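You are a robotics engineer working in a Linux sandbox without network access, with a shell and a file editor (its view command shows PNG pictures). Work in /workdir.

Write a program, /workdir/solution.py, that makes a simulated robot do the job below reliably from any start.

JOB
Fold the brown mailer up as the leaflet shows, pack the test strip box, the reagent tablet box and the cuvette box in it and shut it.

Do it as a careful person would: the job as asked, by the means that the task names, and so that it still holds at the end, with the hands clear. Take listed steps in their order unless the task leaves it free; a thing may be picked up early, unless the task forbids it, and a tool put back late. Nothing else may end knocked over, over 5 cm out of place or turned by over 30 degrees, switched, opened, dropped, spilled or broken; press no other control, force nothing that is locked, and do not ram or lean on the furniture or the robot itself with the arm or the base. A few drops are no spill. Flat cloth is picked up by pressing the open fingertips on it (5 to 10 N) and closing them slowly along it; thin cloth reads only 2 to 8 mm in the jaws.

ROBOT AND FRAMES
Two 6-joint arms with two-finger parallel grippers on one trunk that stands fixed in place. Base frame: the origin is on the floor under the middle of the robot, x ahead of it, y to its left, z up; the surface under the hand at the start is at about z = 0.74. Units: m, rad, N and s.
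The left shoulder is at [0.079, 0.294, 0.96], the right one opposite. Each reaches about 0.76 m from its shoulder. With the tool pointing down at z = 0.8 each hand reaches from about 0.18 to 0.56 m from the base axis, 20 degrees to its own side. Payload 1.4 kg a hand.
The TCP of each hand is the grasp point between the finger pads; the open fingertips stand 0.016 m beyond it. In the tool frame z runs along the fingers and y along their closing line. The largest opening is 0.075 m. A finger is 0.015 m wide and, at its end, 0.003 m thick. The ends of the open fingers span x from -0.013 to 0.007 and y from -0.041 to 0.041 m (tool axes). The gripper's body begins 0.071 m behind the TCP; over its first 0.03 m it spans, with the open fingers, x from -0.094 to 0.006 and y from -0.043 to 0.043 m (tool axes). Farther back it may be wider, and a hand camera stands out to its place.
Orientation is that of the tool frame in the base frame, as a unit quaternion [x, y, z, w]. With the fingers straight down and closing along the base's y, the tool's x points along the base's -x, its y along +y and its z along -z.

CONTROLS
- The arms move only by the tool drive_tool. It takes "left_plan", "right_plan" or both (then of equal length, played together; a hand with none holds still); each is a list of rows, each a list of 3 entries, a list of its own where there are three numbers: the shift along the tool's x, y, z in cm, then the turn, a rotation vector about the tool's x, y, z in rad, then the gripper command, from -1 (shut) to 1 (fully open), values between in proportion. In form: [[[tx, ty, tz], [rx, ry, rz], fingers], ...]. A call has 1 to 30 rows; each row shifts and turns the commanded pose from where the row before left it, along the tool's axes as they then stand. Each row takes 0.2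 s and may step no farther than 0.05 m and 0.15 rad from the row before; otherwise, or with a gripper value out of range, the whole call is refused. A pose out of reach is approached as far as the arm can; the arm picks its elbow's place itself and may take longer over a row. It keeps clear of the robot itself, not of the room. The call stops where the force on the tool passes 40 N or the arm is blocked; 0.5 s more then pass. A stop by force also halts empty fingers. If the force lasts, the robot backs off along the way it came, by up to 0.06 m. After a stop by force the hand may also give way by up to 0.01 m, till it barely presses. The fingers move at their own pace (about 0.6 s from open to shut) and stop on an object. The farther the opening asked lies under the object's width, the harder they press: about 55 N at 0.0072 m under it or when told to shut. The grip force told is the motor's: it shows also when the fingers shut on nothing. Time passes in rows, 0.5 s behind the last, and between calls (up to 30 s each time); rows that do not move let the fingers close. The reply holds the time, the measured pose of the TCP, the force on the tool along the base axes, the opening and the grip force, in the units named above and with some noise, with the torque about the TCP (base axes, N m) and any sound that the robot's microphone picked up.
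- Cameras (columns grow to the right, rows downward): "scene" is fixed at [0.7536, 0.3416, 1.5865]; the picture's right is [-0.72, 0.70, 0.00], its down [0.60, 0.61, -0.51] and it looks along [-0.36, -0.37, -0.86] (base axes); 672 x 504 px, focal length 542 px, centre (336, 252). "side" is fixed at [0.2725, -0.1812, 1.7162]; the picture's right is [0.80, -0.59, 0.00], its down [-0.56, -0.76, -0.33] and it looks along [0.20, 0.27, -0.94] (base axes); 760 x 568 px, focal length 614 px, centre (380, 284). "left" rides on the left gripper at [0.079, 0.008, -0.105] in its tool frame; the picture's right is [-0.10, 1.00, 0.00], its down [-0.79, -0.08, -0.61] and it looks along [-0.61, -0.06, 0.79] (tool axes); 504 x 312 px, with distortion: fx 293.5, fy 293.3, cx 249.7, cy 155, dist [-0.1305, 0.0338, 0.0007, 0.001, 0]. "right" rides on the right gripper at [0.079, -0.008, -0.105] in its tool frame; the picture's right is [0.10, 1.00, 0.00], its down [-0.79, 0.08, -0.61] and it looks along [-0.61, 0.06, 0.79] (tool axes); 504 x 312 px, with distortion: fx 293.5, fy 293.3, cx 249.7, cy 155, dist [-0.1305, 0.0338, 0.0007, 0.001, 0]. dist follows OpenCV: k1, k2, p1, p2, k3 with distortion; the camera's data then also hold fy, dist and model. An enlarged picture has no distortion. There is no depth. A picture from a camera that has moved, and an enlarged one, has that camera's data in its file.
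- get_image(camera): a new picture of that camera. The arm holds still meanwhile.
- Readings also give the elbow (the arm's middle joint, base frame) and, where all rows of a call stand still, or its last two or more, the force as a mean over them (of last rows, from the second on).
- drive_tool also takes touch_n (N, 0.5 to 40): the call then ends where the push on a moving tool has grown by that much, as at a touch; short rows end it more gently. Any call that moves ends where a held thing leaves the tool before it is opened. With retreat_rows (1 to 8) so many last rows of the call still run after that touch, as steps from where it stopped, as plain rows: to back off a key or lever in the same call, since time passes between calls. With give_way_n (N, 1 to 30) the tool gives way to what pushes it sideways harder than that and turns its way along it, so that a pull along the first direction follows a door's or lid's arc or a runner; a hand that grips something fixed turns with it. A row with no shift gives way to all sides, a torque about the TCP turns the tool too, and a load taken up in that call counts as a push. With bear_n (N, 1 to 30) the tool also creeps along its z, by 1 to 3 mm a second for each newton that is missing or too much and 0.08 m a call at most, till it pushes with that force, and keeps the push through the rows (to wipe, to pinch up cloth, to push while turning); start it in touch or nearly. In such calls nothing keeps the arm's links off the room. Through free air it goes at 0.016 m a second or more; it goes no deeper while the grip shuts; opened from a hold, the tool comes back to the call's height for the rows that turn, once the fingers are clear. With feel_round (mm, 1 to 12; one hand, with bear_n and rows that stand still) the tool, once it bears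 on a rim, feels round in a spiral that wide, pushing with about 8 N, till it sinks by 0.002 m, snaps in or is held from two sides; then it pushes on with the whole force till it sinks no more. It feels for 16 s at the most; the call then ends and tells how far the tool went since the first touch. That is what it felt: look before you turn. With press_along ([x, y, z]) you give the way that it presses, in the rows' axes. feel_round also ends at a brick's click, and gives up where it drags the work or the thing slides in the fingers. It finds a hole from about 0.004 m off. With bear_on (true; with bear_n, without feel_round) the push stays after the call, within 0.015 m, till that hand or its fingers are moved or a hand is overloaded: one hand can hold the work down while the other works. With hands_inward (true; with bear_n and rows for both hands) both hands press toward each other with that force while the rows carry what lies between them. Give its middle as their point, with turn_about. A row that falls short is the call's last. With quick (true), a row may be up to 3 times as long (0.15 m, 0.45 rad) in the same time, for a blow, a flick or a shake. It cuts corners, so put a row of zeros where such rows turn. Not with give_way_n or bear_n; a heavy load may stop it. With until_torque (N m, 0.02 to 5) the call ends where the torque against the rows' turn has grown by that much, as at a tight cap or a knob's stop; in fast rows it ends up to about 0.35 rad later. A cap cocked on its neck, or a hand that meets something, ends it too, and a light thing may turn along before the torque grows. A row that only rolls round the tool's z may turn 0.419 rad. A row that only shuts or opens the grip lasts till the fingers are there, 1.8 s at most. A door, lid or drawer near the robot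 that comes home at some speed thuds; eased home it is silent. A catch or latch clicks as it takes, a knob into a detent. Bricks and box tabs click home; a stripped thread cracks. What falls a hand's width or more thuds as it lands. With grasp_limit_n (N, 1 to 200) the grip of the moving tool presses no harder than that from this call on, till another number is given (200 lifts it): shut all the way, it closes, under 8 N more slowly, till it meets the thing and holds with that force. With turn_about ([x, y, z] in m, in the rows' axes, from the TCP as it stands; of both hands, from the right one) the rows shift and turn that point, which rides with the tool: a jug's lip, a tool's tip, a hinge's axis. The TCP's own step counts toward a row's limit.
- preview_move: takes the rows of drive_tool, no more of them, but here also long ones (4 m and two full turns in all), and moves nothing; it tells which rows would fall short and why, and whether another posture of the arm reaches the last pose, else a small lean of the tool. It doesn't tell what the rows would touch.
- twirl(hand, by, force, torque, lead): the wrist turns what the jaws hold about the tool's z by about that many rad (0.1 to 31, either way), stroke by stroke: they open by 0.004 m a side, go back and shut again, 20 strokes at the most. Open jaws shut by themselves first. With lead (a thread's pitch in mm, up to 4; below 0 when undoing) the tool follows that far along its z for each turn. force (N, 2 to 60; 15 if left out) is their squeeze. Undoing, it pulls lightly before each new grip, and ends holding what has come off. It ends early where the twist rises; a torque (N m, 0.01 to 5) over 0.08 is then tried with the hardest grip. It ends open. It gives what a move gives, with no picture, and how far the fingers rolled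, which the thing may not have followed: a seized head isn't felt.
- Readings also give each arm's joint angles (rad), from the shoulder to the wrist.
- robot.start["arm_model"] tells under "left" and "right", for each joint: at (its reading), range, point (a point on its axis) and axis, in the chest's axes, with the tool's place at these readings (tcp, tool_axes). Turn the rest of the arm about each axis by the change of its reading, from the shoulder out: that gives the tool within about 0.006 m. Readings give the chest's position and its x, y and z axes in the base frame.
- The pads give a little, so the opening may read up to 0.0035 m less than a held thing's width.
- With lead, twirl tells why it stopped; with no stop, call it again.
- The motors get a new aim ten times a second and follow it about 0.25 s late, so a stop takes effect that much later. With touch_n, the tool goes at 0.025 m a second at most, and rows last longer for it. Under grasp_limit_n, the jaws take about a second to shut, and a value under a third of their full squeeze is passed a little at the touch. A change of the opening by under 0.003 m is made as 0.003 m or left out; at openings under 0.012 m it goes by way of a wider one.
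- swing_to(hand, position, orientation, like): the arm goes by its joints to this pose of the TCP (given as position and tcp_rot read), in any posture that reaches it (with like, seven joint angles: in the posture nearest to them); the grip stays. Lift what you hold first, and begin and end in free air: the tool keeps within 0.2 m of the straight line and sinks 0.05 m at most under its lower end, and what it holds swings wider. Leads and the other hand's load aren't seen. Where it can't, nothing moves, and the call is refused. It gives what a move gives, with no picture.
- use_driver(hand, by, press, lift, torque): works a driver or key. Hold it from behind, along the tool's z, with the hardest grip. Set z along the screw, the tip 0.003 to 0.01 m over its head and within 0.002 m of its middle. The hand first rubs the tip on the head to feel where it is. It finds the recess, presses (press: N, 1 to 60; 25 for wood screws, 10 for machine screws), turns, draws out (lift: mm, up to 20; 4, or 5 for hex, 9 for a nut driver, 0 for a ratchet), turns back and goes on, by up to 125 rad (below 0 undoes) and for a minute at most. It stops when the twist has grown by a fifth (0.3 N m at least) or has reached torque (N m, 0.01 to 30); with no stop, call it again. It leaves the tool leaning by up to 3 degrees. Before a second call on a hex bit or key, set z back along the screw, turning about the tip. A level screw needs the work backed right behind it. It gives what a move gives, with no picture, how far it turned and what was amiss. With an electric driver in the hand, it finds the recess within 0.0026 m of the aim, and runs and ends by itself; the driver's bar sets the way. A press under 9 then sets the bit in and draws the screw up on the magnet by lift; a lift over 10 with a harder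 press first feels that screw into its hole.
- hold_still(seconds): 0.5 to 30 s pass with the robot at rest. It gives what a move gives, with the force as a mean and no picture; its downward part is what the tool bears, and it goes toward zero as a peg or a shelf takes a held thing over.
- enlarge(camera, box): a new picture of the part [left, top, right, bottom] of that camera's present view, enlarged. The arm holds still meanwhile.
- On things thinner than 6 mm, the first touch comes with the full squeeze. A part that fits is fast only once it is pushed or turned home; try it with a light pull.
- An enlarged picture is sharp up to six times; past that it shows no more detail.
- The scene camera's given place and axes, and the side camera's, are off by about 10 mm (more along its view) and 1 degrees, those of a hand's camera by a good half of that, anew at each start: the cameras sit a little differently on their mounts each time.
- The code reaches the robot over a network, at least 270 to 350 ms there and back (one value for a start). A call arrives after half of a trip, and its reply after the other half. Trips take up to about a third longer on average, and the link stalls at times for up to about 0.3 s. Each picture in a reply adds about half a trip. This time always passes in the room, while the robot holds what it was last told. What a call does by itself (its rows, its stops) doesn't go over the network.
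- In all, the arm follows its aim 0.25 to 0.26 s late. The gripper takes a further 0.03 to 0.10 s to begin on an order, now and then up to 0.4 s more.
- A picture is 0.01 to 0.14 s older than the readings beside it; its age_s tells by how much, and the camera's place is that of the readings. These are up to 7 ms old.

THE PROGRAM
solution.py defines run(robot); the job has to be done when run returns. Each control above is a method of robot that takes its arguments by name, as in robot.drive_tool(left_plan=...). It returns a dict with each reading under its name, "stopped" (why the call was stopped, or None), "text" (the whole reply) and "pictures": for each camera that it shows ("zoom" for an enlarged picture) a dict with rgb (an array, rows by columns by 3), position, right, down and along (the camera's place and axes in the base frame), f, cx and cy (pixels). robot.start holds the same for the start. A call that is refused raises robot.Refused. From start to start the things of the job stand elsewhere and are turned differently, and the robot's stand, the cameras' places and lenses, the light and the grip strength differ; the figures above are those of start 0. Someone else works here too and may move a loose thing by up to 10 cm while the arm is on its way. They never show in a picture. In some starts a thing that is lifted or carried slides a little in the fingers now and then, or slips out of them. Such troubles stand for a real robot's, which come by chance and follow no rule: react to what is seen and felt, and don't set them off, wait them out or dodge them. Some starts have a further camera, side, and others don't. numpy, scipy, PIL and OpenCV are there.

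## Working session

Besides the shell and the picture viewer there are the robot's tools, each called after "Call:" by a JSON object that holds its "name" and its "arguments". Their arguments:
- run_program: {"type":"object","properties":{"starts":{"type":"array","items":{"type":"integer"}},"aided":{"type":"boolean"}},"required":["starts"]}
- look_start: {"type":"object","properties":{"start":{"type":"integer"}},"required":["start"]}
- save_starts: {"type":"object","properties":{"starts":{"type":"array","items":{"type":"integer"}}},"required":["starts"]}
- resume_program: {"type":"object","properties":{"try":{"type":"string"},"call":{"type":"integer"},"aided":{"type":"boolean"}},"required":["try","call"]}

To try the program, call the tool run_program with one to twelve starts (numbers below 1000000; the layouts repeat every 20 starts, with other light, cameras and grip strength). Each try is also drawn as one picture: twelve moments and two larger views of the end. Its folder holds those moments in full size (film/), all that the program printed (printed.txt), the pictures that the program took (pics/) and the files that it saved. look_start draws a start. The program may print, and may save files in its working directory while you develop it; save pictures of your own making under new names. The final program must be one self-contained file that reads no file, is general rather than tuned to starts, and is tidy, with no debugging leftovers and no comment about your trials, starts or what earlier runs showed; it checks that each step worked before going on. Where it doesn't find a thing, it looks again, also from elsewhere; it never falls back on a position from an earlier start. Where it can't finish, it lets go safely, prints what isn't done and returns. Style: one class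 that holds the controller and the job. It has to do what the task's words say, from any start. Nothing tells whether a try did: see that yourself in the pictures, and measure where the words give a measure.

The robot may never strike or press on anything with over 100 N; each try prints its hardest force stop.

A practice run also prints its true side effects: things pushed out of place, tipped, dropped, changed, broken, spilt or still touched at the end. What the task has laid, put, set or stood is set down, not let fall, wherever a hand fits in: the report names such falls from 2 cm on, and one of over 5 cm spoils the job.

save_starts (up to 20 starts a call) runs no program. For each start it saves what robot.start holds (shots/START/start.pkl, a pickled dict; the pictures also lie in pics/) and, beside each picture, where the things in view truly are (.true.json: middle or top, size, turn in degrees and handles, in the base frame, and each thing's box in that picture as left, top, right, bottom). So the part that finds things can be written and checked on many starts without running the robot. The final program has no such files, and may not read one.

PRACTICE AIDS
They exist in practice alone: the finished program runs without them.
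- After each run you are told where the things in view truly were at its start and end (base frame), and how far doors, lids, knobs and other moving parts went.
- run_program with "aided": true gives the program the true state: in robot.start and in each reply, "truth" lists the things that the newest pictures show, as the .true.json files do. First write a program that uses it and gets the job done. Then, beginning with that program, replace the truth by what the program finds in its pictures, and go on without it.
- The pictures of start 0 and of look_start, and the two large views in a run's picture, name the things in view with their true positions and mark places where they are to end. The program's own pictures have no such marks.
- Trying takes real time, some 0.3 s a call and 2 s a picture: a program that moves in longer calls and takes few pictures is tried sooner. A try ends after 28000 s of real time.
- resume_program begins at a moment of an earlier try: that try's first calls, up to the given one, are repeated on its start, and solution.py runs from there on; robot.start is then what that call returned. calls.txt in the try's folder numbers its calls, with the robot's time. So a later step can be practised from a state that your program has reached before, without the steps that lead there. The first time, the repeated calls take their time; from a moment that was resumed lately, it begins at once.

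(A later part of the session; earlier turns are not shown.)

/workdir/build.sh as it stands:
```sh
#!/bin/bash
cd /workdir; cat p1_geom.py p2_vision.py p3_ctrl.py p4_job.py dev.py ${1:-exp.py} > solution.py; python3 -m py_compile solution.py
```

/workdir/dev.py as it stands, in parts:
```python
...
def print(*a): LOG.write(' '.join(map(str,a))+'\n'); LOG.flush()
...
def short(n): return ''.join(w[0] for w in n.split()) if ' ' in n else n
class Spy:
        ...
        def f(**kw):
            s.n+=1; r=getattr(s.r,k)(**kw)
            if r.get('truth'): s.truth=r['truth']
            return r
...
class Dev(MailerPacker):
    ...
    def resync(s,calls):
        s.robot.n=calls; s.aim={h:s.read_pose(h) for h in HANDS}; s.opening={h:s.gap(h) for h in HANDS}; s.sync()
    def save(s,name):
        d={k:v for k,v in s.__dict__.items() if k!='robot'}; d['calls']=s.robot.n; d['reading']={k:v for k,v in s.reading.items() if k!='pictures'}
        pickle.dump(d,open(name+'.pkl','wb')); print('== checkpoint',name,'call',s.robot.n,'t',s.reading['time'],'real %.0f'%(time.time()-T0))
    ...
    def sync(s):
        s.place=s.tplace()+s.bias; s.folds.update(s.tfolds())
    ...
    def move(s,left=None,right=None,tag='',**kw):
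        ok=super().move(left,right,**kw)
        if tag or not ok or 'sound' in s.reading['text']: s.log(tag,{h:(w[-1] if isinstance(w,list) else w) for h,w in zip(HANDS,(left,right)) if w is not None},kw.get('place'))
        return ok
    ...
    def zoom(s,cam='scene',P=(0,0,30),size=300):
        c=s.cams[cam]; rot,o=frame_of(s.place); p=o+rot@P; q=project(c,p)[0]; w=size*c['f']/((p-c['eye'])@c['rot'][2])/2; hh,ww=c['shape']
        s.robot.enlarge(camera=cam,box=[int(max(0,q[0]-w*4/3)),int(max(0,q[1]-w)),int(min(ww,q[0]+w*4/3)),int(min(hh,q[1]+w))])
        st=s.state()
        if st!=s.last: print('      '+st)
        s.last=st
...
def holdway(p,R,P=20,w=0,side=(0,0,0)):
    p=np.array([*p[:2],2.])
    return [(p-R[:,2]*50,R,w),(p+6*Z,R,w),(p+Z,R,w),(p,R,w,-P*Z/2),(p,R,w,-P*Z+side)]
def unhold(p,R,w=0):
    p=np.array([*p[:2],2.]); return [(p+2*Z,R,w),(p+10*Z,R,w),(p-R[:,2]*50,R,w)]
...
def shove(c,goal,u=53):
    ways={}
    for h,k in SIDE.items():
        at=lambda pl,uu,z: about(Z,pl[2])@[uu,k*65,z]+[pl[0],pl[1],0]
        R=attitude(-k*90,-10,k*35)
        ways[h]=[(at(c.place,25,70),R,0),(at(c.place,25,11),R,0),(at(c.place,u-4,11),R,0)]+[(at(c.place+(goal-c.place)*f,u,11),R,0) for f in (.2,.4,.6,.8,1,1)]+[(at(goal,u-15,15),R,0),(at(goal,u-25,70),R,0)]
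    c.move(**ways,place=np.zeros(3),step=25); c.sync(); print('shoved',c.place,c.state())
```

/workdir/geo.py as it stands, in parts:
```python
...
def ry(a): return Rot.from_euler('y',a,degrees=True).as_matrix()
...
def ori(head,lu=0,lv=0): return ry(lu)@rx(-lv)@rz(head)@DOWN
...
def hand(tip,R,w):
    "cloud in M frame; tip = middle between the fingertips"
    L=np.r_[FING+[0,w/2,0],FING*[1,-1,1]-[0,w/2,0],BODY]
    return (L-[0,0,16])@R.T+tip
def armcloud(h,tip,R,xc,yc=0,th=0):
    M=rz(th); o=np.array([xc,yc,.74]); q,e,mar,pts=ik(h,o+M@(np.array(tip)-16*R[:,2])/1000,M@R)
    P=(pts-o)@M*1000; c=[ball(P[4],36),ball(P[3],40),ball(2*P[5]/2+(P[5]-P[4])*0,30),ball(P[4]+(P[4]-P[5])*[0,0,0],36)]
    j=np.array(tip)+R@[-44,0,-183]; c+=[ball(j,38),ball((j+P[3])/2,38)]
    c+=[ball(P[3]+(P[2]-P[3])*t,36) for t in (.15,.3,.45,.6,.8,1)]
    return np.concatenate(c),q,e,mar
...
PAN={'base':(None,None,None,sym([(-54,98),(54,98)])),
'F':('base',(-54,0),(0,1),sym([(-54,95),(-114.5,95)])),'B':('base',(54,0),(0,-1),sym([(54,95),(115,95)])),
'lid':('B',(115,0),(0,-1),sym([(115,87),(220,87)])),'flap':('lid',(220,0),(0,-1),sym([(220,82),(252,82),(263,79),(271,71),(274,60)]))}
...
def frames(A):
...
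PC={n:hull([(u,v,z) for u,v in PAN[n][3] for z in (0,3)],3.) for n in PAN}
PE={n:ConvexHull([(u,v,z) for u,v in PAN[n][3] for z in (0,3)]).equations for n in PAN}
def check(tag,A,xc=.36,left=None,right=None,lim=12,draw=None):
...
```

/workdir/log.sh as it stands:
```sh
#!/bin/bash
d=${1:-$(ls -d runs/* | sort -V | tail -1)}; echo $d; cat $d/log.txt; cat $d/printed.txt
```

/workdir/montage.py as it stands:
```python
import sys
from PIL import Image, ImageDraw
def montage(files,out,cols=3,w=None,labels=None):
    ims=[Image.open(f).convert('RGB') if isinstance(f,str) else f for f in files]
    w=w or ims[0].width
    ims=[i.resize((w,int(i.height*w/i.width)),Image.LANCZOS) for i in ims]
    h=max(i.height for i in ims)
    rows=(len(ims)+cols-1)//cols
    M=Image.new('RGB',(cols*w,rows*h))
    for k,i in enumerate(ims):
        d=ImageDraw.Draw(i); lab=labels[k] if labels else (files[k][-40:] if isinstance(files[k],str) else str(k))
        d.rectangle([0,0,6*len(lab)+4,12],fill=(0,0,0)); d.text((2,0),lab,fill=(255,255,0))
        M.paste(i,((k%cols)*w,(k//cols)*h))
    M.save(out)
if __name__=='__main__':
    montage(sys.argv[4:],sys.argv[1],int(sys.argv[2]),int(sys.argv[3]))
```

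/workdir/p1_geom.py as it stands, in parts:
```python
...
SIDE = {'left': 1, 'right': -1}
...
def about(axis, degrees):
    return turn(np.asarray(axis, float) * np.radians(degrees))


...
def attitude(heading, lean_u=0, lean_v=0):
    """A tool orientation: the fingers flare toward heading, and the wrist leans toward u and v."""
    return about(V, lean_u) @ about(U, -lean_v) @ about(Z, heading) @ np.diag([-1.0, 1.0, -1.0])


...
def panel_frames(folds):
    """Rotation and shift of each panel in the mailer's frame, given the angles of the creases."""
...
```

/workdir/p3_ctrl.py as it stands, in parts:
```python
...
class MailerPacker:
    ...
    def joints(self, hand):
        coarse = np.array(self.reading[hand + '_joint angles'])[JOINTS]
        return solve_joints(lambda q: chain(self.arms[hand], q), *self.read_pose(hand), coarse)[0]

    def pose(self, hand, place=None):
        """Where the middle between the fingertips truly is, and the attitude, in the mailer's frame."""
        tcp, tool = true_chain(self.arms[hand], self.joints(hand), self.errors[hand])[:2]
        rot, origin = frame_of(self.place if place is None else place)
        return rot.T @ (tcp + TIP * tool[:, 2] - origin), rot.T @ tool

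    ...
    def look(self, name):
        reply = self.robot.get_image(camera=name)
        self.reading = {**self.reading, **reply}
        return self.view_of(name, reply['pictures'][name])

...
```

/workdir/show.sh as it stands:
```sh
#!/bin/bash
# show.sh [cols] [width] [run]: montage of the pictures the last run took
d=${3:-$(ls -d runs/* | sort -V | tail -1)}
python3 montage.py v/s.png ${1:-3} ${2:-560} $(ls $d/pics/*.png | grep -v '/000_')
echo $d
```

```bash
cd /workdir; cat > t.py <<'E'
from geo import *
A={'B':51,'lw':8}
for hl,hv,sl in ((20,35,-35),(20,25,-25),(15,40,-40),(25,30,-30)):
 for a,lu in ((13,-18),(90,-18),(146,-15)):
      R=ori(90,lu,sl); p=np.array([-54,-3,1.5])+ry(a)@[-60,0,-5]+R[:,2]*10 if a<100 else np.array([-54,-3,1.5])+ry(a)@[-48,0,-5]
      check(f'{hl} {hv} st{a}',{**A,'F':a},.39,([38,5,3],ori(-90,hl,hv),0),(p,R,0))
print('pinch-roll')
for psi,v,r in ((30,-75,5),(35,-75,25),(42,-75,35)):
  for a in (90,143):
    R=ry(a-90)@ori(90,0,-psi); check(f'{psi} {a}',{**A,'F':a},.37,None,(np.array([-54,v,1.5])+ry(a)@[-r,0,0],R,3))
for psi in (20,30):
  for a in (0,45,60):
    R=ry(a+3)@ori(90,0,-psi); check(f'ab {psi} {a}',{**A,'F':a},.37,None,(np.array([-54,-103,4])+ry(a)@[-30,0,0],R,56))
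E
python3 t.py
```

```text
20 35 st13 | l base=-1 B=6B lid=-1B flap=7A lbe=8B | r F=-1 | hh=inf
20 35 st90 | l base=-1 B=6B lid=-1B flap=7A lbe=8B | r F=-1 | hh=inf
20 35 st146 | l base=-1 B=6B lid=-1B flap=7A lbe=8B | r F=-1 | hh=39
20 25 st13 | l base=-1 B=10 lid=-1B flap=9A | r F=-1 | hh=inf
20 25 st90 | l base=-1 B=10 lid=-1B flap=9A | r F=-1 | hh=inf
20 25 st146 | l base=-1 B=10 lid=-1B flap=9A | r F=0 | hh=33
15 40 st13 | l base=-1 B=4B lid=-1B lbe=8B lw=11B | r F=-1 | hh=inf
15 40 st90 | l base=-1 B=4B lid=-1B lbe=8B lw=11B | r F=-1 | hh=inf
15 40 st146 | l base=-1 B=4B lid=-1B lbe=8B lw=11B | r F=-1 | hh=32
25 30 st13 | l base=-1 B=5 lid=-1B flap=-1A lbe=6B | r F=-1 | hh=inf
25 30 st90 | l base=-1 B=5 lid=-1B flap=-1A lbe=6B | r F=-1 | hh=inf
25 30 st146 | l base=-1 B=5 lid=-1B flap=-1A lbe=6B | r F=-0 | hh=46
pinch-roll
30 90      | r base=0 F=-0 rfe=-0
30 143     | r J4m=3 table=10 base=-1 F=-0 B=6B lid=-0A flap=8A rfe=-0 ro=9 rw=-0A
35 90      | r F=-0 rfe=-0
35 143     | r J4m=1 base=8 F=-0 B=6B lid=2B rfe=-0 rbe=7B rw=-1A
42 90      | r F=-0 rfe=-0
42 143     | r J4m=5 F=-0 B=6B lid=-1B rfe=-0 rbe=6B rw=-1A
ab 20 0    | r base=2 F=3 rfe=0 ro=-1
ab 20 45   | r J4m=8 base=1 F=3 rfe=-1 ro=-1 rw=12A
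ab 20 60   | r J4m=-18 table=11 base=0 F=3 B=10A lid=-0A flap=-1A rfe=-1 rbe=7A ro=-0 rw=-1A
ab 30 0    | r base=2 F=4 rfe=-1 ro=-1
ab 30 45   | r base=1 F=3 rfe=-1 ro=-1
ab 30 60   | r J4m=-10 table=10 base=1 F=3 rfe=-1 rbe=12A ro=-0 rw=-1A
```

```bash
cd /workdir; cat > t.py <<'E'
from geo import *
A={'B':49,'lw':8}
for hu,hl,hv,sh in ((32,8,35,90),(32,8,35,125),(30,10,25,125),(36,5,30,125)):
 for a,lu in ((146,-15),):
      R=ori(sh,lu,-30); p=np.array([-54,-3,1.5])+ry(a)@[-48,0,-5]
      check(f'{hl} {hv} st{a}',{**A,'F':a},.39,([hu,5,3],ori(-90,hl,hv),0),(p,R,0))
E
python3 t.py
cat > exp.py <<'E'
def run(robot):
    c=Dev(robot,'035_start16/front1.pkl'); c.sync()
    c.move(([-40,110,90],attitude(-90,0,25),0),([-30,-110,90],attitude(90,0,-25),0))
    shove(c,np.array([396,0,0.])); c.save('front1s')
    HR=attitude(-90,8,30); HP=(30,0)
    def stick(a,f=0,off=0):
        R=attitude(np.interp(a,[90,140],[90,125]),-18,-25); rot=about(V,a); r=np.interp(a,[90,115],[60,50])
        p=np.array([-54,2,1.5])+rot@[-r,0,-1.5]+R[:,2]*np.interp(a,[90,115],[10,0])-(4+off)*U
        return (p,R,0,f*(about(V,max(a,45))@Z))
    a0=c.folds['front']; s=stick(a0,off=8)
    c.move(holdway(HP,HR)[0],(s[0]+50*Z,)+s[1:])
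    if not c.move(holdway(HP,HR,26,side=(-3,0,0)),[s],tag='hold'): return
    c.move(None,[stick(a0,3)],step=8,tag='touch')
    for a in (a0+5,30,45,60,90,120,140,146,150,154):
        c.move(None,[stick(a,7.5)],step=8,tag=str(a))
    c.robot.hold_still(seconds=6); c.zoom('side',(0,0,50),400)
    s=stick(75,off=5)
    c.move(None,[stick(a) for a in (130,110,90)]+[s,(s[0]-60*s[1][:,2],)+s[1:]],step=15,tag='off')
    c.move(unhold(HP,HR),tag='unhold'); c.save('front2')
E
./build.sh
```

```text
8 35 st146 | l base=-1 | r F=-0 | hh=6
8 35 st146 | l base=-1 | r F=0 | hh=14
10 25 st146 | l base=-1 | r F=0 | hh=9
5 30 st146 | l base=-1 | r F=0 | hh=6
```

Call:
{"name": "resume_program", "arguments": {"try": "035_start16", "call": 65, "aided": true}}

```text
start 16: the program ran to its end; ended at 165 s after 19 calls; force stops 0; side effects: none; picture: runs/037_start16/film.png
truly, at the start (base frame, m): brown mailer middle [0.356, 0.009, 0.741], turned -85.0 degrees; test strip box middle [0.516, 0.378, 0.748], turned 173.0 degrees; brown mailer inside top [0.36, 0.01, 0.743], turned -85.0 degrees; reagent tablet box middle [0.301, 0.296, 0.749], turned -110.0 degrees; cuvette box middle [0.278, -0.244, 0.748], turned -64.0 degrees; brown mailer right outer wall middle [0.367, -0.119, 0.741], turned to -0.0 degrees (shut 90.0, open 0.0); brown mailer right front ear middle [0.284, -0.117, 0.741], turned to -0.0 degrees (shut 90.0, open 0.0); brown mailer right wall top middle [0.371, -0.153, 0.741], turned to 0.0 degrees (shut 90.0, open 0.0); brown mailer left inner wall middle [0.338, 0.204, 0.741], turned to 0.0 degrees (shut 90.0, open 0.0); brown mailer right inner wall middle [0.374, -0.186, 0.741], turned to 0.0 degrees (shut 90.0, open 0.0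); brown mailer front wall middle [0.272, 0.002, 0.741], turned to 0.0 degrees (shut 90.0, open 0.0); brown mailer right back ear middle [0.449, -0.102, 0.741], turned to 0.0 degrees (shut 90.0, open 0.0); brown mailer left wall top middle [0.341, 0.171, 0.741], turned to 0.0 degrees (shut 90.0, open 0.0); brown mailer back wall middle [0.44, 0.017, 0.741], turned to -0.0 degrees (shut 90.0, open 0.0); brown mailer left outer wall middle [0.344, 0.138, 0.741], turned to -0.0 degrees (shut 90.0, open 0.0); brown mailer left back ear middle [0.428, 0.135, 0.741], turned to 0.0 degrees (shut 90.0, open 0.0)
truly, at the end (base frame, m): brown mailer middle [0.4, -0.006, 0.741], turned -89.0 degrees; test strip box middle [0.516, 0.378, 0.748], turned 173.0 degrees; brown mailer inside top [0.404, -0.006, 0.743], turned -89.0 degrees; reagent tablet box middle [0.301, 0.296, 0.749], turned -110.0 degrees; cuvette box middle [0.25, -0.258, 0.748], turned -47.0 degrees; brown mailer back wall middle [0.475, -0.005, 0.764], turned to 46.4 degrees (shut 90.0, open 0.0); brown mailer front wall middle [0.347, -0.007, 0.772], turned to 92.1 degrees (shut 90.0, open 0.0); brown mailer left back ear middle [0.472, 0.114, 0.763], turned to 1.1 degrees (shut 90.0, open 0.0); brown mailer lid middle [0.532, -0.003, 0.824], turned to 0.1 degrees (shut 90.0, open 0.0); brown mailer left outer wall middle [0.398, 0.123, 0.742], turned to 0.2 degrees (shut 90.0, open 0.0); brown mailer left lid wing middle [0.528, 0.106, 0.826], turned to 8.2 degrees (shut 90.0, open 0.0); brown mailer right front ear middle [0.337, -0.123, 0.771], turned to -32.2 degrees (shut 90.0, open 0.0); brown mailer left front ear middle [0.332, 0.107, 0.771], turned to -32.2 degrees (shut 90.0, open 0.0); brown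 mailer left wall top middle [0.397, 0.157, 0.742], turned to 0.5 degrees (shut 90.0, open 0.0); brown mailer right back ear middle [0.477, -0.123, 0.763], turned to 0.0 degrees (shut 90.0, open 0.0); brown mailer tuck flap middle [0.587, -0.002, 0.881], turned to -0.1 degrees (shut 90.0, open 0.0)
truly, parts that move: brown mailer right outer wall turns from 90 (shut) to 0 (open) degrees: -0 at the start, -0 to -0 on the way, 0 at the end; brown mailer right front ear turns from 90 (shut) to 0 (open) degrees: -0 at the start, -59.7 to 0.2 on the way, -32.2 at the end; brown mailer right wall top turns from 90 (shut) to 0 (open) degrees: 0 at the start, 0 to 0.7 on the way, 0.7 at the end; brown mailer left inner wall turns from 90 (shut) to 0 (open) degrees: 0 at the start, 0 to 0.1 on the way, 0.1 at the end; brown mailer right inner wall turns from 90 (shut) to 0 (open) degrees: 0 at the start, 0 to 0 on the way, 0 at the end; brown mailer front wall turns from 90 (shut) to 0 (open) degrees: 0 at the start, 0 to 155.3 on the way, 92.1 at the end; brown mailer right back ear turns from 90 (shut) to 0 (open) degrees: 0 at the start, 0 to 0 on the way, 0 at the end; brown mailer left wall top turns from 90 (shut) to 0 (open) degrees: 0 at the start, 0 to 0.6 on the way, 0.5 at the end
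```

```bash
cd /workdir; ./log.sh; ./show.sh 3 500
```

```text
runs/037_start16
shoved [391.5  -5.6   1.1] M[0. 0.] 0deg back=46.4 lbe=1.1 lw=8.2
== checkpoint front1s call 67 t 133.7 real 8
hold #69 | l [21.7  5.4 -1.4] e[-8.3  5.4 -3.4] F[ 1.  1. 25.] g0.0 | r [-126.8    2.8    2.2] e[-4.8 -3.4 -2.6] F[1. 0. 1.] g0.0 
      M[0. 0.] 0deg back=46.4 front=12.9 lbe=1.1 lfe=-0.8 lw=8.2
touch #70 | r [-114.     5.1    4.7] e[-0.  -1.1 -0.1] F[-4. -2.  2.] g0.0 
      M[0. 0.] 0deg back=46.4 front=12.7 lbe=1.1 lfe=-0.8 lw=8.2
17.9 #71 | r [-111.3    4.8    9.3] e[ 1.5 -1.4 -0.5] F[-7. -2.  0.] g0.0 
      M[0. 0.] 0deg back=46.4 front=16.7 lbe=1.1 lfe=-0.8 lw=8.2
30 #72 | r [-106.8    4.7   20.7] e[ 1.1 -1.5 -0.9] F[-7. -1. -2.] g0.0 
      M[0. 0.] 0deg back=46.4 front=27.8 lbe=1.1 lfe=-0.8 lw=8.2
45 #73 | r [-98.6   5.1  33.5] e[ 0.1 -1.1 -0.7] F[-5. -0. -4.] g0.0 
      M[0. 0.] 0deg back=46.4 front=42.1 lbe=1.1 lfe=-0.8 lw=8.2
60 #74 | r [-87.1   4.8  43.3] e[-0.6 -1.4 -0.8] F[-7. -2.  2.] g0.0 
      M[0. 0.] 0deg back=46.4 front=56.2 lbe=1.1 lfe=-0.8 lw=8.2
90 #75 | r [-51.9   3.5  51.7] e[ 4.8 -2.7 -1.2] F[-6. -2. -0.] g0.0 
      M[0. 0.] 0deg back=46.4 front=94.7 lbe=1.1 lfe=-0.8 lw=8.2
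120 #76 | r [-31.9  -2.5  42.6] e[ 2.4 -4.5 -3. ] F[-2.  0.  4.] g0.0 
      M[0. 0.] 0deg back=46.4 front=122.8 lbe=1.1 lfe=-0.8 lw=8.2
140 #77 | r [-22.4  -3.9  31.1] e[-1.8 -5.9 -3.7] F[-7. -3.  9.] g0.0 
      M[0. 0.] 0deg back=46.4 front=139.6 lbe=1.1 lfe=-8.1 lw=8.2 rfe=-8.1
146 #78 | r [-20.   -4.1  27.2] e[-2.6 -6.1 -3.6] F[-9. -4. 15.] g0.0 
      M[0. 0.] 0deg back=46.4 front=144.4 lbe=1.1 lfe=-19.4 lw=8.2 rfe=-19.4
150 #79 | r [-18.4  -3.9  24.3] e[-2.9 -5.9 -3.5] F[-8. -3. 15.] g0.0 
      M[0. 0.] 0deg back=46.4 front=148.7 lbe=1.1 lfe=-32.7 lw=8.2 rfe=-32.7
154 #80 | r [-16.8  -4.1  21. ] e[-3.1 -6.1 -3.8] F[-7. -3. 14.] g0.0 
      M[0. 0.] 0deg back=46.4 front=152.9 lbe=1.1 lfe=-48.6 lw=8.2 rfe=-48.6
      M[0. 0.] 0deg back=46.4 front=155.3 lbe=1.1 lfe=-59.7 lw=8.2 rfe=-59.7
off #83 | r [-95.6 -20.9  97.7] e[-1.6 -1.8 -4.5] F[ 1.  3. -1.] g0.0 
      M[0. 0.] 0deg back=46.4 front=92.1 lbe=1.1 lfe=-32.2 lw=8.2 rfe=-32.2
unhold #84 | l [35.4 24.4 43.9] e[-0.6 -0.6 -0.9] F[ 5. -3. -2.] g0.0 
== checkpoint front2 call 84 t 164.9 real 52
runs/037_start16
```

```bash
cd /workdir
cat > t.py <<'E'
from geo import *
A={'B':86,'F':88,'lid':2,'lw':8}
def ear(name,a,R,r=38,z=12,off=0):
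    F=frames({**A,name:a})[name]; s=1 if name[1]=='b' else -1
    p=F[0]@[s*(54+z-1.5),95+r,-4-off]+F[1]
    return (p,R,0)
for hd,lu,lv in ((70,0,30),(55,0,30),(55,-10,30),(40,-10,35)):
  for a in (0,45,90,120,150,160):
    check(f'be {hd} {lu} {a}',{**A,'lbe':a},.39,ear('lbe',a,ori(hd,lu,lv)),([0,-20,3],ori(90,0,-30),0),lim=8)
A['lbe']=92
for hd,lu,lv in ((70,0,30),):
  for a in (-10,45,90,120,150,160):
    check(f'fe {hd} {lu} {a}',{**A,'lfe':a},.39,ear('lfe',a,ori(hd,lu,lv)),([0,-20,3],ori(90,0,-30),0),lim=8)
E
python3 t.py | sed 's/| r base=-1//; s/| hh=inf//'
```

```text
be 70 0 0  | l lbe=-1 lo=7 lw=2B | r base=-2 lid=6A flap=-1A 
be 70 0 45 | l lbe=-1 lo=7 | r base=-2 lid=6A flap=-1A 
be 70 0 90 | l lbe=-1 lw=-1B | r base=-2 lid=6A flap=-1A 
be 70 0 120 | l lbe=-1 lw=-1B | r base=-2 lid=6A flap=-1A | hh=49
be 70 0 150 | l base=7 B=5 lid=7B lbe=1 lw=-1 | r base=-2 lid=6A flap=-1A | hh=35
be 70 0 160 | l base=7 B=-1 lid=1 lbe=-1 lw=-1 | r base=-2 lid=6A flap=-1A | hh=32
be 55 0 0  | l lbe=-1 | r base=-2 lid=6A flap=-1A 
be 55 0 45 | l lbe=-1 lo=7 | r base=-2 lid=6A flap=-1A 
be 55 0 90 | l lbe=-1 lw=-1B | r base=-2 lid=6A flap=-1A 
be 55 0 120 | l lbe=-0 lw=-1B | r base=-2 lid=6A flap=-1A | hh=53
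be 55 0 150 | l base=7 B=1 lid=-1B lbe=0 lw=-1 | r base=-2 lid=6A flap=-1A | hh=39
be 55 0 160 | l base=7 B=-1 lid=-1B lbe=-1 lw=-1B | r base=-2 lid=6A flap=-1A | hh=35
be 55 -10 0 | l lbe=-1 lo=8 | r base=-2 lid=6A flap=-1A 
be 55 -10 45 | l lbe=-1 lo=8 lw=7B | r base=-2 lid=6A flap=-1A 
be 55 -10 90 | l lbe=-1 lw=5B | r base=-2 lid=6A flap=-1A 
be 55 -10 120 | l lbe=-0 lw=-1B | r base=-2 lid=6A flap=-1A | hh=48
be 55 -10 150 | l base=8 B=4 lid=6B lbe=0 lw=-1B | r base=-2 lid=6A flap=-1A | hh=34
be 55 -10 160 | l base=7 B=-1 lid=-0B lbe=-1 lw=-1B | r base=-2 lid=6A flap=-1A | hh=31
be 40 -10 0 | l lbe=-1 lo=8 | r base=-2 lid=6A flap=-1A 
be 40 -10 45 | l lbe=-1 lo=8 | r base=-2 lid=6A flap=-1A 
be 40 -10 90 | l lbe=-1 lw=4B | r base=-2 lid=6A flap=-1A 
be 40 -10 120 | l lbe=2 lw=-1B | r base=-2 lid=6A flap=-1A 
be 40 -10 150 | l base=8 B=-1 lbe=-1 lw=-1B | r base=-2 lid=6A flap=-1A | hh=52
be 40 -10 160 | l base=7 B=-1 lid=3B lbe=-1 lw=-1 | r base=-2 lid=6A flap=-1A | hh=48
fe 70 0 -10 | l lfe=-1 | r base=-2 lid=6A flap=-1A 
fe 70 0 45 | l lfe=-1 lo=7 | r base=-2 lid=6A flap=-1A 
fe 70 0 90 | l lfe=-1 lo=7 | r base=-2 lid=6A flap=-1A 
fe 70 0 120 | l base=7 lfe=-1 | r base=-2 lid=6A flap=-1A | hh=48
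fe 70 0 150 | l base=7 F=4 lfe=-1 | r base=-2 lid=6A flap=-1A | hh=35
fe 70 0 160 | l base=6 F=-1 lfe=-1 | r base=-2 lid=6A flap=-1A | hh=34
```

```bash
cd /workdir; cat > t.py <<'E'
from geo import *
A={'B':88,'F':88,'lid':2,'lw':8}
def ear(name,a,R,r=38,z=12,off=0):
    F=frames({**A,name:a})[name]; s=1 if name[1]=='b' else -1
    p=F[0]@[s*(54+z-1.5),95+r,-4-off]+F[1]
    return (p,R,0)
for hd,lu,lv in ((70,-25,25),(70,-30,15),(80,-20,20),(80,-30,25)):
  for a in (0,45,90,120,152):
    check(f'be {hd} {lu} {lv} {a}',{**A,'lbe':a},.39,ear('lbe',a,ori(hd,lu*min(1,a/90+.2),lv)),([0,-30,3],ori(90,-10,-30),0),lim=10)
E
python3 t.py | sed 's/| r base=-[12]//; s/| hh=inf//; s/ lo=[0-9]*//; s/ base=[0-9]*//'
```

```text
be 70 -25 25 0 | l lbe=-1 lw=7B  F=5B 
be 70 -25 25 45 | l lbe=-1 lw=9B  F=5B 
be 70 -25 25 90 | l lbe=-1  F=5B | hh=56
be 70 -25 25 120 | l lfe=6B lbe=-1  F=5B | hh=38
be 70 -25 25 152 | l lbe=2 lw=-1B  F=5B | hh=22
be 70 -30 15 0 | l lbe=-1 lw=6B  F=5B 
be 70 -30 15 45 | l lbe=-1 lw=8B  F=5B | hh=51
be 70 -30 15 90 | l lfe=10B lbe=-1  F=5B | hh=27
be 70 -30 15 120 | l lfe=2B lbe=-1  F=5B | hh=9
be 70 -30 15 152 | l F=8B lfe=9B lbe=2 lw=-1B  F=5B | hh=1
be 80 -20 20 0 | l lid=1B flap=3B lbe=-1 lw=-1B  F=5B 
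be 80 -20 20 45 | l lbe=-1 lw=6B  F=5B 
be 80 -20 20 90 | l lbe=-1  F=5B | hh=45
be 80 -20 20 120 | l lbe=-1  F=5B | hh=28
be 80 -20 20 152 | l lbe=0 lw=-1B  F=5B | hh=12
be 80 -30 25 0 | l lid=8B lbe=-1 lw=-1B  F=5B 
be 80 -30 25 45 | l lbe=-1  F=5B 
be 80 -30 25 90 | l lfe=10B lbe=-1  F=5B | hh=55
be 80 -30 25 120 | l lfe=-1B lbe=-1  F=5B | hh=37
be 80 -30 25 152 | l lfe=8B lbe=2 lw=8B  F=5B | hh=20
```

```bash
cd /workdir; cat >> geo.py <<'E'
PT={n:cKDTree(PC[n]) for n in PAN}
def clear(A,xc,h,t,touch=(),other=None,near=None):
    "least clearance (mm) and its name; panels in touch ignore the finger ends"
    F=frames(A); H=hand(np.array(t[0],float),t[1],t[2]); a,q,e,mar=armcloud(h,t[0],t[1],xc); C=np.r_[H[::2],a]
    if e>1e-3: return [(-50,'reach')]
    out=[(mar.min()*1.5,'J%d'%(mar.argmin()+1)),((q[2]-.35)*80,'elbow')]
    far=np.linalg.norm(C-t[0],axis=1)>(near or t[2]/2+30)
    out.append((C[far,2].min(),'table'))
    b=C[(C[:,2]>60)&(C[:,2]<170)]
    if len(b): out.append((b[:,0].min()+xc*1000-155,'bench'))
    for n in PAN:
        R,tt=F[n]; L=((C[far] if n in touch else C)-tt)@R; d=(L@PE[n][:,:3].T+PE[n][:,3]).max(1)
        if d.min()<40: out.append((min(40,PT[n].query(L[d<40])[0].min()) if d.min()>1 else -1-(d<1).sum()**.5,n))
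    if other is not None: out.append((min(60,other.query(C,distance_upper_bound=60)[0].min()),'hh'))
    return sorted(out)
def cloud(h,t,xc): return cKDTree(np.r_[hand(np.array(t[0],float),t[1],t[2]),armcloud(h,t[0],t[1],xc)[0]])
def best(f,x0,sig,n=150,seed=0):
    rs=np.random.RandomState(seed); x=np.array(x0,float); sc=lambda r:min(r[0][0],35)+.1*min(r[min(1,len(r)-1)][0],35); r=f(*x)
    for i in range(n):
        y=x+rs.randn(len(x))*sig*(1-.8*i/n); s=f(*y)
        if sc(s)>sc(r): x,r=y,s
    return x.round(),' '.join(f'{n}={d:.0f}' for d,n in r[:4])
E
cat > t.py <<'E'
from geo import *
A={'B':88,'F':88,'lid':2,'lw':8}
def ear(name,a,R,r=38,z=12,off=0):
    F=frames({**A,name:a})[name]; s=1 if name[1]=='b' else -1
    return (F[0]@[s*(54+z-1.5),95+r,-4-off]+F[1],R,0)
print(best(lambda u,v,hd,lu,lv:clear(A,.39,'right',([u,-30,3],ori(hd,lu,max(-40,lv)),0),('base',)),[0,-30,90,-10,-30],[5,0,10,5,5],80))
O=cloud('right',([0,-30,3],ori(90,-5,-35),0),.39)
for a in (-10,45,90,135,150):
  for x0 in ([60,-10,30],[-30,-20,20] if a>45 else [20,0,35]):
    print(a,best(lambda hd,lu,lv:clear({**A,'lbe':a},.39,'left',ear('lbe',a,ori(hd,lu,lv),z=15),('lbe','lo','base'),O),x0,[15,8,8],70))
E
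time python3 t.py
```

```text
(array([-11., -30.,  92.,  -5., -19.]), 'F=17 flap=17 base=25 lid=27')
-10 (array([58.,  9., 36.]), 'lbe=3 table=3 lw=20 lo=24')
-10 (array([102.,  33.,  34.]), 'lbe=10 J4=10 table=11 lo=18')
45 (array([35., 15., 31.]), 'table=13 lbe=13 lo=15 lt=17')
45 (array([13., 18., 34.]), 'lw=14 lbe=14 table=14 lo=16')
90 (array([94., -4., 32.]), 'lw=12 li=13 lbe=14 table=15')
90 (array([91., -1., 33.]), 'li=11 lw=12 table=14 lbe=15')
135 (array([ 66., -33.,  -1.]), 'hh=4 F=5 lw=6 lbe=9')
135 (array([ 88., -23.,  27.]), 'lw=12 lfe=13 lbe=15 li=15')
150 (array([ 87., -27.,  27.]), 'lw=10 lfe=12 F=13 li=14')
150 (array([ 88., -28.,  25.]), 'F=10 lfe=11 lw=12 J6=15')
real	0m28.850s
user	0m54.706s
sys	0m1.757s
```

```bash
cd /workdir; cat >> dev.py <<'E'
def stage2(c):
    HR=attitude(0,0,-30); HP=(0,-150)
    def stick(a,r,lu,lv,over=0,f=0,v=-20,off=0):
        R=attitude(-90,lu,lv)
        rot=about(-V,a); return (np.array([54,v,1.5])+rot@[r,0,-1.5]+over*R[:,2]+(4+off)*R[:,1]*np.sign(R[0,1]),R,0,f*rot[:,2])
    a0=c.folds['back']
    c.move(([0,60,120],attitude(-90,-10,30),0),([-80,-120,130],attitude(45,0,-25),0))
    c.move(([120,20,220],attitude(-90,-35,40),0),([-20,-190,100],HR,0))
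    c.move(stick(a0,220,-35,40,-20,off=12),([0,-170,80],HR,0),tag='over')
    c.move([stick(a0,220,-35,40,25,off=12)],holdway(HP,HR),tag='hold')
    c.move([stick(a,220,-32,37,25,1) for a in (a0+3,70,85)],step=20,tag='85')
    c.move([stick(a,r,lu,lv,ov,300/r) for a,r,lu,lv,ov in ((100,220,-15,25,25),(112,195,0,20,0),(125,140,0,20,0),(135,85,0,20,0))],step=15,tag='135')
    for a in (143,147): c.move([stick(a,70,0,20,0,9)],step=5,tag=str(a))
    c.robot.hold_still(seconds=6); c.zoom('side',(0,0,50),400)
    c.move([stick(*s) for s in ((135,85,0,20),(125,140,0,20),(110,195,0,20),(95,220,-20,30,20),(80,220,-30,35,15),(80,220,-30,35,-25))],step=25,tag='off')
    c.move([([60,170,260],attitude(-45,-10,30),0)],unhold(HP,HR),tag='unhold')
def ear(c,h,which,top=140):
    k=SIDE[h]; name=f'{h} {which} ear'; s=1 if which=='back' else -1
    def st(a,f=0,off=0,z=15,r=38):
        rot,sh=panel_frames({**c.folds,name:a})[name]
        hd,lu,lv=[np.interp(a,[0,45,90,135],y) for y in (([55,65,85,87],[0,0,-8,-25],[32,30,28,26]) if s>0 else ([70,70,70,70],[0,0,0,10],[28,28,28,28]))]
        return (rot@[s*(52.5+z),k*(95+r),-4-off]+sh,attitude(k*hd,lu,k*lv),0,f*rot[:,2])
    mv=lambda w,**kw:c.move(**{h:w},**kw)
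    a0=min(c.folds[name],0); p=st(a0,off=10); out=st(a0,off=10,r=75,z=25)
    mv([(out[0]+[0,k*30,50],)+out[1:],out,p,st(a0,1)],step=30,tag='behind '+short(name))
    mv([st(a,2.5) for a in np.arange(a0+10,90,15)],step=12,tag='90')
    mv([st(a,2.5) for a in np.linspace(95,top,4)],step=12,tag='top')
    c.robot.hold_still(seconds=5); c.zoom('side',(0,k*60,30),250)
    e=st(65,off=3)
    mv([st(a) for a in (120,100,80)]+[e,(e[0]+[0,k*50,50],)+e[1:]],step=15,tag='off')
E
cat > exp.py <<'E'
def run(robot):
    c=Dev(robot,'037_start16/front2.pkl'); c.sync()
    stage2(c); c.save('walls'); c.sync()
    HR=attitude(90,-5,-25); HP=(-8,-30)
    c.move(([-10,220,150],attitude(30,0,20),0),[([-10,-150,130],attitude(45,0,-25),0),([-8,-80,110],HR,0)])
    c.move(None,holdway(HP,HR),tag='hold')
    ear(c,'left','back'); c.sync()
    c.move(([-70,190,90],attitude(70,0,28),0))
    ear(c,'left','front'); c.save('ears1')
E
./build.sh
```

```text
(no output)
```

Call:
{"name": "resume_program", "arguments": {"try": "037_start16", "call": 84, "aided": true}}

```text
start 16: the program ran to its end; ended at 232 s after 27 calls; force stops 0; side effects: none; picture: runs/038_start16/film.png
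truly, at the start (base frame, m): brown mailer middle [0.356, 0.009, 0.741], turned -85.0 degrees; test strip box middle [0.516, 0.378, 0.748], turned 173.0 degrees; brown mailer inside top [0.36, 0.01, 0.743], turned -85.0 degrees; reagent tablet box middle [0.301, 0.296, 0.749], turned -110.0 degrees; cuvette box middle [0.278, -0.244, 0.748], turned -64.0 degrees; brown mailer right outer wall middle [0.367, -0.119, 0.741], turned to -0.0 degrees (shut 90.0, open 0.0); brown mailer right front ear middle [0.284, -0.117, 0.741], turned to -0.0 degrees (shut 90.0, open 0.0); brown mailer right wall top middle [0.371, -0.153, 0.741], turned to 0.0 degrees (shut 90.0, open 0.0); brown mailer left inner wall middle [0.338, 0.204, 0.741], turned to 0.0 degrees (shut 90.0, open 0.0); brown mailer right inner wall middle [0.374, -0.186, 0.741], turned to 0.0 degrees (shut 90.0, open 0.0); brown mailer front wall middle [0.272, 0.002, 0.741], turned to 0.0 degrees (shut 90.0, open 0.0); brown mailer right back ear middle [0.449, -0.102, 0.741], turned to 0.0 degrees (shut 90.0, open 0.0); brown mailer left wall top middle [0.341, 0.171, 0.741], turned to 0.0 degrees (shut 90.0, open 0.0); brown mailer back wall middle [0.44, 0.017, 0.741], turned to -0.0 degrees (shut 90.0, open 0.0); brown mailer left outer wall middle [0.344, 0.138, 0.741], turned to -0.0 degrees (shut 90.0, open 0.0); brown mailer left back ear middle [0.428, 0.135, 0.741], turned to 0.0 degrees (shut 90.0, open 0.0)
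truly, at the end (base frame, m): brown mailer middle [0.372, -0.043, 0.741], turned -67.0 degrees; test strip box middle [0.516, 0.378, 0.748], turned 173.0 degrees; brown mailer inside top [0.375, -0.041, 0.743], turned -67.0 degrees; reagent tablet box middle [0.301, 0.296, 0.749], turned -110.0 degrees; cuvette box middle [0.25, -0.258, 0.748], turned -47.0 degrees; brown mailer back wall middle [0.425, -0.02, 0.772], turned to 82.8 degrees (shut 90.0, open 0.0); brown mailer front wall middle [0.317, -0.066, 0.771], turned to 78.9 degrees (shut 90.0, open 0.0); brown mailer lid middle [0.434, -0.016, 0.854], turned to 0.6 degrees (shut 90.0, open 0.0); brown mailer left inner wall middle [0.295, 0.138, 0.742], turned to 0.0 degrees (shut 90.0, open 0.0); brown mailer left front ear middle [0.261, 0.035, 0.768], turned to -32.1 degrees (shut 90.0, open 0.0); brown mailer left wall top middle [0.308, 0.107, 0.742], turned to 0.4 degrees (shut 90.0, open 0.0); brown mailer right back ear middle [0.476, -0.127, 0.77], turned to -12.8 degrees (shut 90.0, open 0.0); brown mailer right outer wall middle [0.422, -0.162, 0.742], turned to 0.1 degrees (shut 90.0, open 0.0); brown mailer left outer wall middle [0.321, 0.076, 0.742], turned to 0.0 degrees (shut 90.0, open 0.0); brown mailer right lid wing middle [0.477, -0.117, 0.854], turned to 0.1 degrees (shut 90.0, open 0.0); brown mailer right front ear middle [0.35, -0.177, 0.768], turned to -32.1 degrees (shut 90.0, open 0.0)
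truly, parts that move: brown mailer right outer wall turns from 90 (shut) to 0 (open) degrees: -0 at the start, -0.1 to 0.5 on the way, 0.1 at the end; brown mailer right front ear turns from 90 (shut) to 0 (open) degrees: -0 at the start, -59.7 to 0.2 on the way, -32.1 at the end; brown mailer right wall top turns from 90 (shut) to 0 (open) degrees: 0 at the start, 0 to 1.1 on the way, 0.9 at the end; brown mailer left inner wall turns from 90 (shut) to 0 (open) degrees: 0 at the start, 0 to 0.1 on the way, 0 at the end; brown mailer right inner wall turns from 90 (shut) to 0 (open) degrees: 0 at the start, 0 to 0 on the way, 0 at the end; brown mailer front wall turns from 90 (shut) to 0 (open) degrees: 0 at the start, 0 to 155.3 on the way, 78.9 at the end; brown mailer right back ear turns from 90 (shut) to 0 (open) degrees: 0 at the start, -29.4 to 0 on the way, -12.8 at the end; brown mailer left wall top turns from 90 (shut) to 0 (open) degrees: 0 at the start, 0 to 0.6 on the way, 0.4 at the end
```

```bash
cd /workdir; ./log.sh; ./show.sh 3 500
```

```text
runs/038_start16
over #87 | l [211.   -6.9 182.4] e[-0.1  0.3  0.9] F[-8.  3. -0.] g0.0 | r [  -4.4 -173.7   76.2] e[-4.4 -3.7 -3.8] F[-3.  0.  0.] g0.0 
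      M[0. 0.] 0deg front=92.1 lw=8.2 rfe=-32.2
hold #88 | l [230.8 -36.4 153.8] e[-0.1 -0.4  0.5] F[-3.  1. -0.] g0.0 | r [  -5.8 -155.5   -2.2] e[-5.8 -5.5 -4.2] F[ 2. -1. 20.] g0.0 
      M[0. 0.] 0deg back=46.4 front=92.1 rfe=-32.2 rt=1.0
85 #89 | l [ 92.2 -36.3 209.9] e[ 3.5 -1.2  4.1] F[ 5. -2.  2.] g0.0 
      M[0. 0.] 0deg back=80.4 front=92.1 lw=8.2 lid=4.0 rfe=-32.2 rt=1.0
135 #90 | l [-12.3 -16.9  63. ] e[-11.3   3.1   0.3] F[-2.  1.  4.] g0.0 
      M[0. 0.] 0deg back=136.5 flap=0.9 front=92.1 lw=8.1 lid=7.3 rbe=-2.3 rfe=-32.2 rt=1.0
143 #91 | l [-18.5 -16.6  48.7] e[-21.4   3.4   3.8] F[ 0.  0. 18.] g0.0 
      M[0. 0.] 0deg back=142.5 flap=0.9 front=91.2 lw=1.5 lid=13.3 rbe=-10.7 rfe=-32.2 rt=1.0
147 #92 | l [-20.2 -17.2  47. ] e[-20.3   2.8   6.1] F[ 1. -0. 22.] g0.0 
      M[0. 0.] 0deg back=144.9 flap=0.9 front=90.3 lid=9.0 rbe=-17.1 rfe=-32.2 rt=1.0
      M[0. 0.] 0deg back=148.7 flap=0.9 front=78.6 lid=7.1 rbe=-29.4 rfe=-32.1 rt=1.0
off #95 | l [ 87.7  -6.1 237.5] e[ 0.8 -0.4 -0.2] F[ 4. -3.  0.] g0.0 
      M[0. 0.] 0deg back=87.7 flap=0.9 front=78.9 lw=5.4 lid=2.4 rbe=-12.8 rfe=-32.1 rt=1.1
unhold #96 | l [ 60.5 170.5 261. ] e[0.5 0.5 1. ] F[-6.  1. -3.] g0.0 | r [  -5.9 -177.8   41.4] e[-5.9 -2.8 -3.9] F[ 4. -1. -4.] g0.0 
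== checkpoint walls call 96 t 197.5 real 122
hold #98 | r [ -6.6 -44.2  36.5] e[  1.4 -14.2  34.5] F[ 2.  2. -1.] g0.0 the right forearm leant on something, up to 12 N stopped in row 4 (right hand): the arm was blocked (forearm on something outside); the commanded pose is now the measured one 
      M[0. 4.] 0deg back=86.3 flap=1.3 front=78.9 lw=5.4 lid=2.3 rbe=-12.8 rfe=-32.1 rt=0.9
behind lbe #99 | l [ 56.  133.5  13.2] e[-4.1  0.5 -1.5] F[ 3.  1. -2.] g0.0 
      M[-7. -6.] 4deg back=85.4 front=78.9 lbe=-7.3 lw=5.4 lid=1.9 rbe=-12.8 rfe=-32.1
90 #100 | l [16.3 99.2 19.4] e[-0.9 -4.6  2.9] F[ 1.  1. -2.] g0.0 
      M[-24. -26.] 17deg back=83.3 front=78.9 lbe=-8.4 lw=5.4 lid=1.4 rbe=-12.8
top #101 | l [32.4 67.6 20.8] e[ 6.4 -1.8  4.7] F[0. 1. 2.] g0.0 
      M[-29. -36.] 21deg back=82.9 front=78.9 lbe=-9.4 lw=8.2 rbe=-12.8 rfe=-32.1
off #104 | l [ 24.1 170.1  65.1] e[ 0.4  1.3 -1.2] F[ 1. -0. -1.] g0.0 
      M[-29. -36.] 22deg back=82.9 front=78.9 lbe=-9.4 lw=8.2 rbe=-12.8 rfe=-32.1 rt=0.9
   LIMIT left [-70. 190.  90.] [ 29. -16. 163.  10.  73. 128.]
 #105 | l [-45.  188.7  87.6] e[25.  -1.3 -2.4] F[ 2. -1. -0.] g0.0 left hand out of reach, approached as far as the arm can: row 5 (row 5: joint 6 at its end (1 is at the shoulder); short by 0.026  
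      M[0. 0.] 0deg back=82.8 front=78.9 lfe=-32.1 rbe=-12.8 rfe=-32.1
   LIMIT left [-110.6  180.2   64.3] [ 44. -11. 170.  -5.  79. 142.]
   LIMIT left [-110.6  150.2   14.3] [ 48.  17. 167. -31.  81. 145.]
   LIMIT left [-89.3 118.9   8.3] [ 45.  23. 158. -27.  79. 143.]
   LIMIT left [-81.  124.2  10. ] [ 43.  22. 158. -26.  78. 141.]
behind lfe #106 | l [-46.5 189.6  86.6] e[34.6 65.4 76.7] F[ 2. -1. -0.] g0.0 left hand out of reach, approached as far as the arm can: row 1 (row 1: joint 6 at its end (1 is at the shoulder); short by 0.023  
   LIMIT left [-75.7 128.1  11. ] [ 41.  22. 158. -26.  78. 139.]
   LIMIT left [-66.6 132.   12.8] [ 38.  21. 158. -24.  76. 136.]
   LIMIT left [-56.9 133.4  14.7] [ 36.  21. 157. -22.  75. 134.]
   LIMIT left [-47.1 132.2  16.6] [ 34.  21. 155. -20.  75. 132.]
   LIMIT left [-38.  128.4  18.4] [ 32.  21. 153. -18.  74. 131.]
   LIMIT left [-30.2 122.4  19.9] [ 31.  22. 151. -16.  74. 130.]
   LIMIT left [-24.1 114.5  21.1] [ 31.  22. 149. -15.  74. 130.]
   LIMIT left [-20.3 105.2  21.9] [ 32.  23. 146. -13.  74. 130.]
90 #107 | l [-45.8 188.9  85.6] e[-25.5  83.6  63.8] F[-0.  1.  2.] g0.0 left hand out of reach, approached as far as the arm can: row 1 (row 1: joint 6 at its end (1 is at the shoulder); short by 0.009  
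   LIMIT left [-19.   97.2  22.1] [ 32.  24. 144. -12.  73. 131.]
   LIMIT left [-19.7  87.2  22. ] [ 32.  26. 140.  -8.  71. 132.]
   LIMIT left [-23.   77.7  21.3] [ 32.  28. 137.  -6.  68. 133.]
   LIMIT left [-28.5  69.4  20.3] [ 33.  30. 136.  -5.  67. 135.]
top #108 | l [-43.8 186.5  83.2] e[-15.3 117.1  62.9] F[ 0. -1.  1.] g0.0 left hand out of reach, approached as far as the arm can: row 1 (row 1: joint 6 at its end (1 is at the shoulder); short by 0.008  
   LIMIT left [-21.6  80.8  21.6] [ 32.  28. 138.  -7.  69. 133.]
   LIMIT left [-18.9  93.8  22.1] [ 32.  25. 143. -11.  72. 131.]
   LIMIT left [-20.8 107.   21.8] [ 32.  23. 147. -14.  74. 130.]
   LIMIT left [-26.3 118.8  20.7] [ 31.  22. 150. -15.  74. 130.]
   LIMIT left [-26.3 168.8  70.7] [ 23.   1. 155.   2.  71. 122.]
off #111 | l [-40.6 182.   78.7] e[-14.3  13.3   8. ] F[-1.  1.  0.] g0.0 left hand out of reach, approached as far as the arm can: row 1 (row 1: joint 6 at its end (1 is at the shoulder); short by 0.008  
== checkpoint ears1 call 111 t 231.3 real 165
runs/038_start16
```

```bash
cd /workdir
cat > exp.py <<'E'
def run(robot):
    c=Dev(robot,'038_start16/walls.pkl'); c.resync(98); print(c.pose('right')[0],c.place,c.joints('right'))
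    c.zoom('side',(0,-50,170),350); c.zoom('scene',(0,-50,170),400)
    c.move(([-40,230,200],attitude(-90,0,62),75)); c.look('left')
    c.move(([-60,130,230],attitude(-135,-20,45),75)); c.look('left')
E
./build.sh
```

```text
(no output)
```

Call:
{"name": "resume_program", "arguments": {"try": "038_start16", "call": 98, "aided": true}}

```text
start 16: the program ran to its end; ended at 212 s after 6 calls; force stops 0; side effects: none; picture: runs/039_start16/film.png
truly, at the start (base frame, m): brown mailer middle [0.356, 0.009, 0.741], turned -85.0 degrees; test strip box middle [0.516, 0.378, 0.748], turned 173.0 degrees; brown mailer inside top [0.36, 0.01, 0.743], turned -85.0 degrees; reagent tablet box middle [0.301, 0.296, 0.749], turned -110.0 degrees; cuvette box middle [0.278, -0.244, 0.748], turned -64.0 degrees; brown mailer right outer wall middle [0.367, -0.119, 0.741], turned to -0.0 degrees (shut 90.0, open 0.0); brown mailer right front ear middle [0.284, -0.117, 0.741], turned to -0.0 degrees (shut 90.0, open 0.0); brown mailer right wall top middle [0.371, -0.153, 0.741], turned to 0.0 degrees (shut 90.0, open 0.0); brown mailer left inner wall middle [0.338, 0.204, 0.741], turned to 0.0 degrees (shut 90.0, open 0.0); brown mailer right inner wall middle [0.374, -0.186, 0.741], turned to 0.0 degrees (shut 90.0, open 0.0); brown mailer front wall middle [0.272, 0.002, 0.741], turned to 0.0 degrees (shut 90.0, open 0.0); brown mailer right back ear middle [0.449, -0.102, 0.741], turned to 0.0 degrees (shut 90.0, open 0.0); brown mailer left wall top middle [0.341, 0.171, 0.741], turned to 0.0 degrees (shut 90.0, open 0.0); brown mailer back wall middle [0.44, 0.017, 0.741], turned to -0.0 degrees (shut 90.0, open 0.0); brown mailer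 left outer wall middle [0.344, 0.138, 0.741], turned to -0.0 degrees (shut 90.0, open 0.0); brown mailer left back ear middle [0.428, 0.135, 0.741], turned to 0.0 degrees (shut 90.0, open 0.0)
truly, at the end (base frame, m): brown mailer middle [0.4, -0.002, 0.741], turned -89.0 degrees; test strip box middle [0.516, 0.378, 0.748], turned 173.0 degrees; brown mailer inside top [0.404, -0.002, 0.743], turned -89.0 degrees; reagent tablet box middle [0.301, 0.296, 0.749], turned -110.0 degrees; cuvette box middle [0.25, -0.258, 0.748], turned -47.0 degrees; brown mailer front wall middle [0.34, -0.003, 0.771], turned to 78.9 degrees (shut 90.0, open 0.0); brown mailer right outer wall middle [0.403, -0.131, 0.742], turned to 0.5 degrees (shut 90.0, open 0.0); brown mailer right front ear middle [0.331, -0.119, 0.768], turned to -32.1 degrees (shut 90.0, open 0.0); brown mailer back wall middle [0.456, -0.001, 0.772], turned to 86.3 degrees (shut 90.0, open 0.0); brown mailer right back ear middle [0.464, -0.119, 0.77], turned to -12.8 degrees (shut 90.0, open 0.0); brown mailer right lid wing middle [0.462, -0.11, 0.855], turned to 0.1 degrees (shut 90.0, open 0.0); brown mailer lid middle [0.459, -0.001, 0.855], turned to 2.3 degrees (shut 90.0, open 0.0); brown mailer right wall top middle [0.404, -0.165, 0.742], turned to 0.9 degrees (shut 90.0, open 0.0); brown mailer right inner wall middle [0.404, -0.198, 0.743], turned to 0.0 degrees (shut 90.0, open 0.0); brown mailer tuck flap middle [0.461, -0.001, 0.934], turned to 1.3 degrees (shut 90.0, open 0.0); brown mailer left lid wing middle [0.455, 0.109, 0.855], turned to 5.4 degrees (shut 90.0, open 0.0)
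truly, parts that move: brown mailer right outer wall turns from 90 (shut) to 0 (open) degrees: -0 at the start, -0.1 to 0.5 on the way, 0.5 at the end; brown mailer right front ear turns from 90 (shut) to 0 (open) degrees: -0 at the start, -32.2 to -0 on the way, -32.1 at the end; brown mailer right wall top turns from 90 (shut) to 0 (open) degrees: 0 at the start, 0 to 1.1 on the way, 0.9 at the end; brown mailer left inner wall turns from 90 (shut) to 0 (open) degrees: 0 at the start, 0 to 0 on the way, 0 at the end; brown mailer right inner wall turns from 90 (shut) to 0 (open) degrees: 0 at the start, 0 to 0 on the way, 0 at the end; brown mailer front wall turns from 90 (shut) to 0 (open) degrees: 0 at the start, 0 to 92.1 on the way, 78.9 at the end; brown mailer right back ear turns from 90 (shut) to 0 (open) degrees: 0 at the start, -29.4 to 0 on the way, -12.8 at the end; brown mailer left wall top turns from 90 (shut) to 0 (open) degrees: 0 at the start, 0 to 0.5 on the way, 0.5 at the end
```

```bash
cd /workdir; ./log.sh; ./show.sh 2 600
```

```text
runs/039_start16
[ -6.7 -48.2  36.5] [391.5  -1.6   1.1] [ 0.6  0.5  2.   0.2  1.3 -0.9]
      M[0. 0.] 0deg back=86.3 flap=1.3 front=78.9 lw=5.4 lid=2.3 rbe=-12.8 rfe=-32.1 rt=0.9
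runs/039_start16
```

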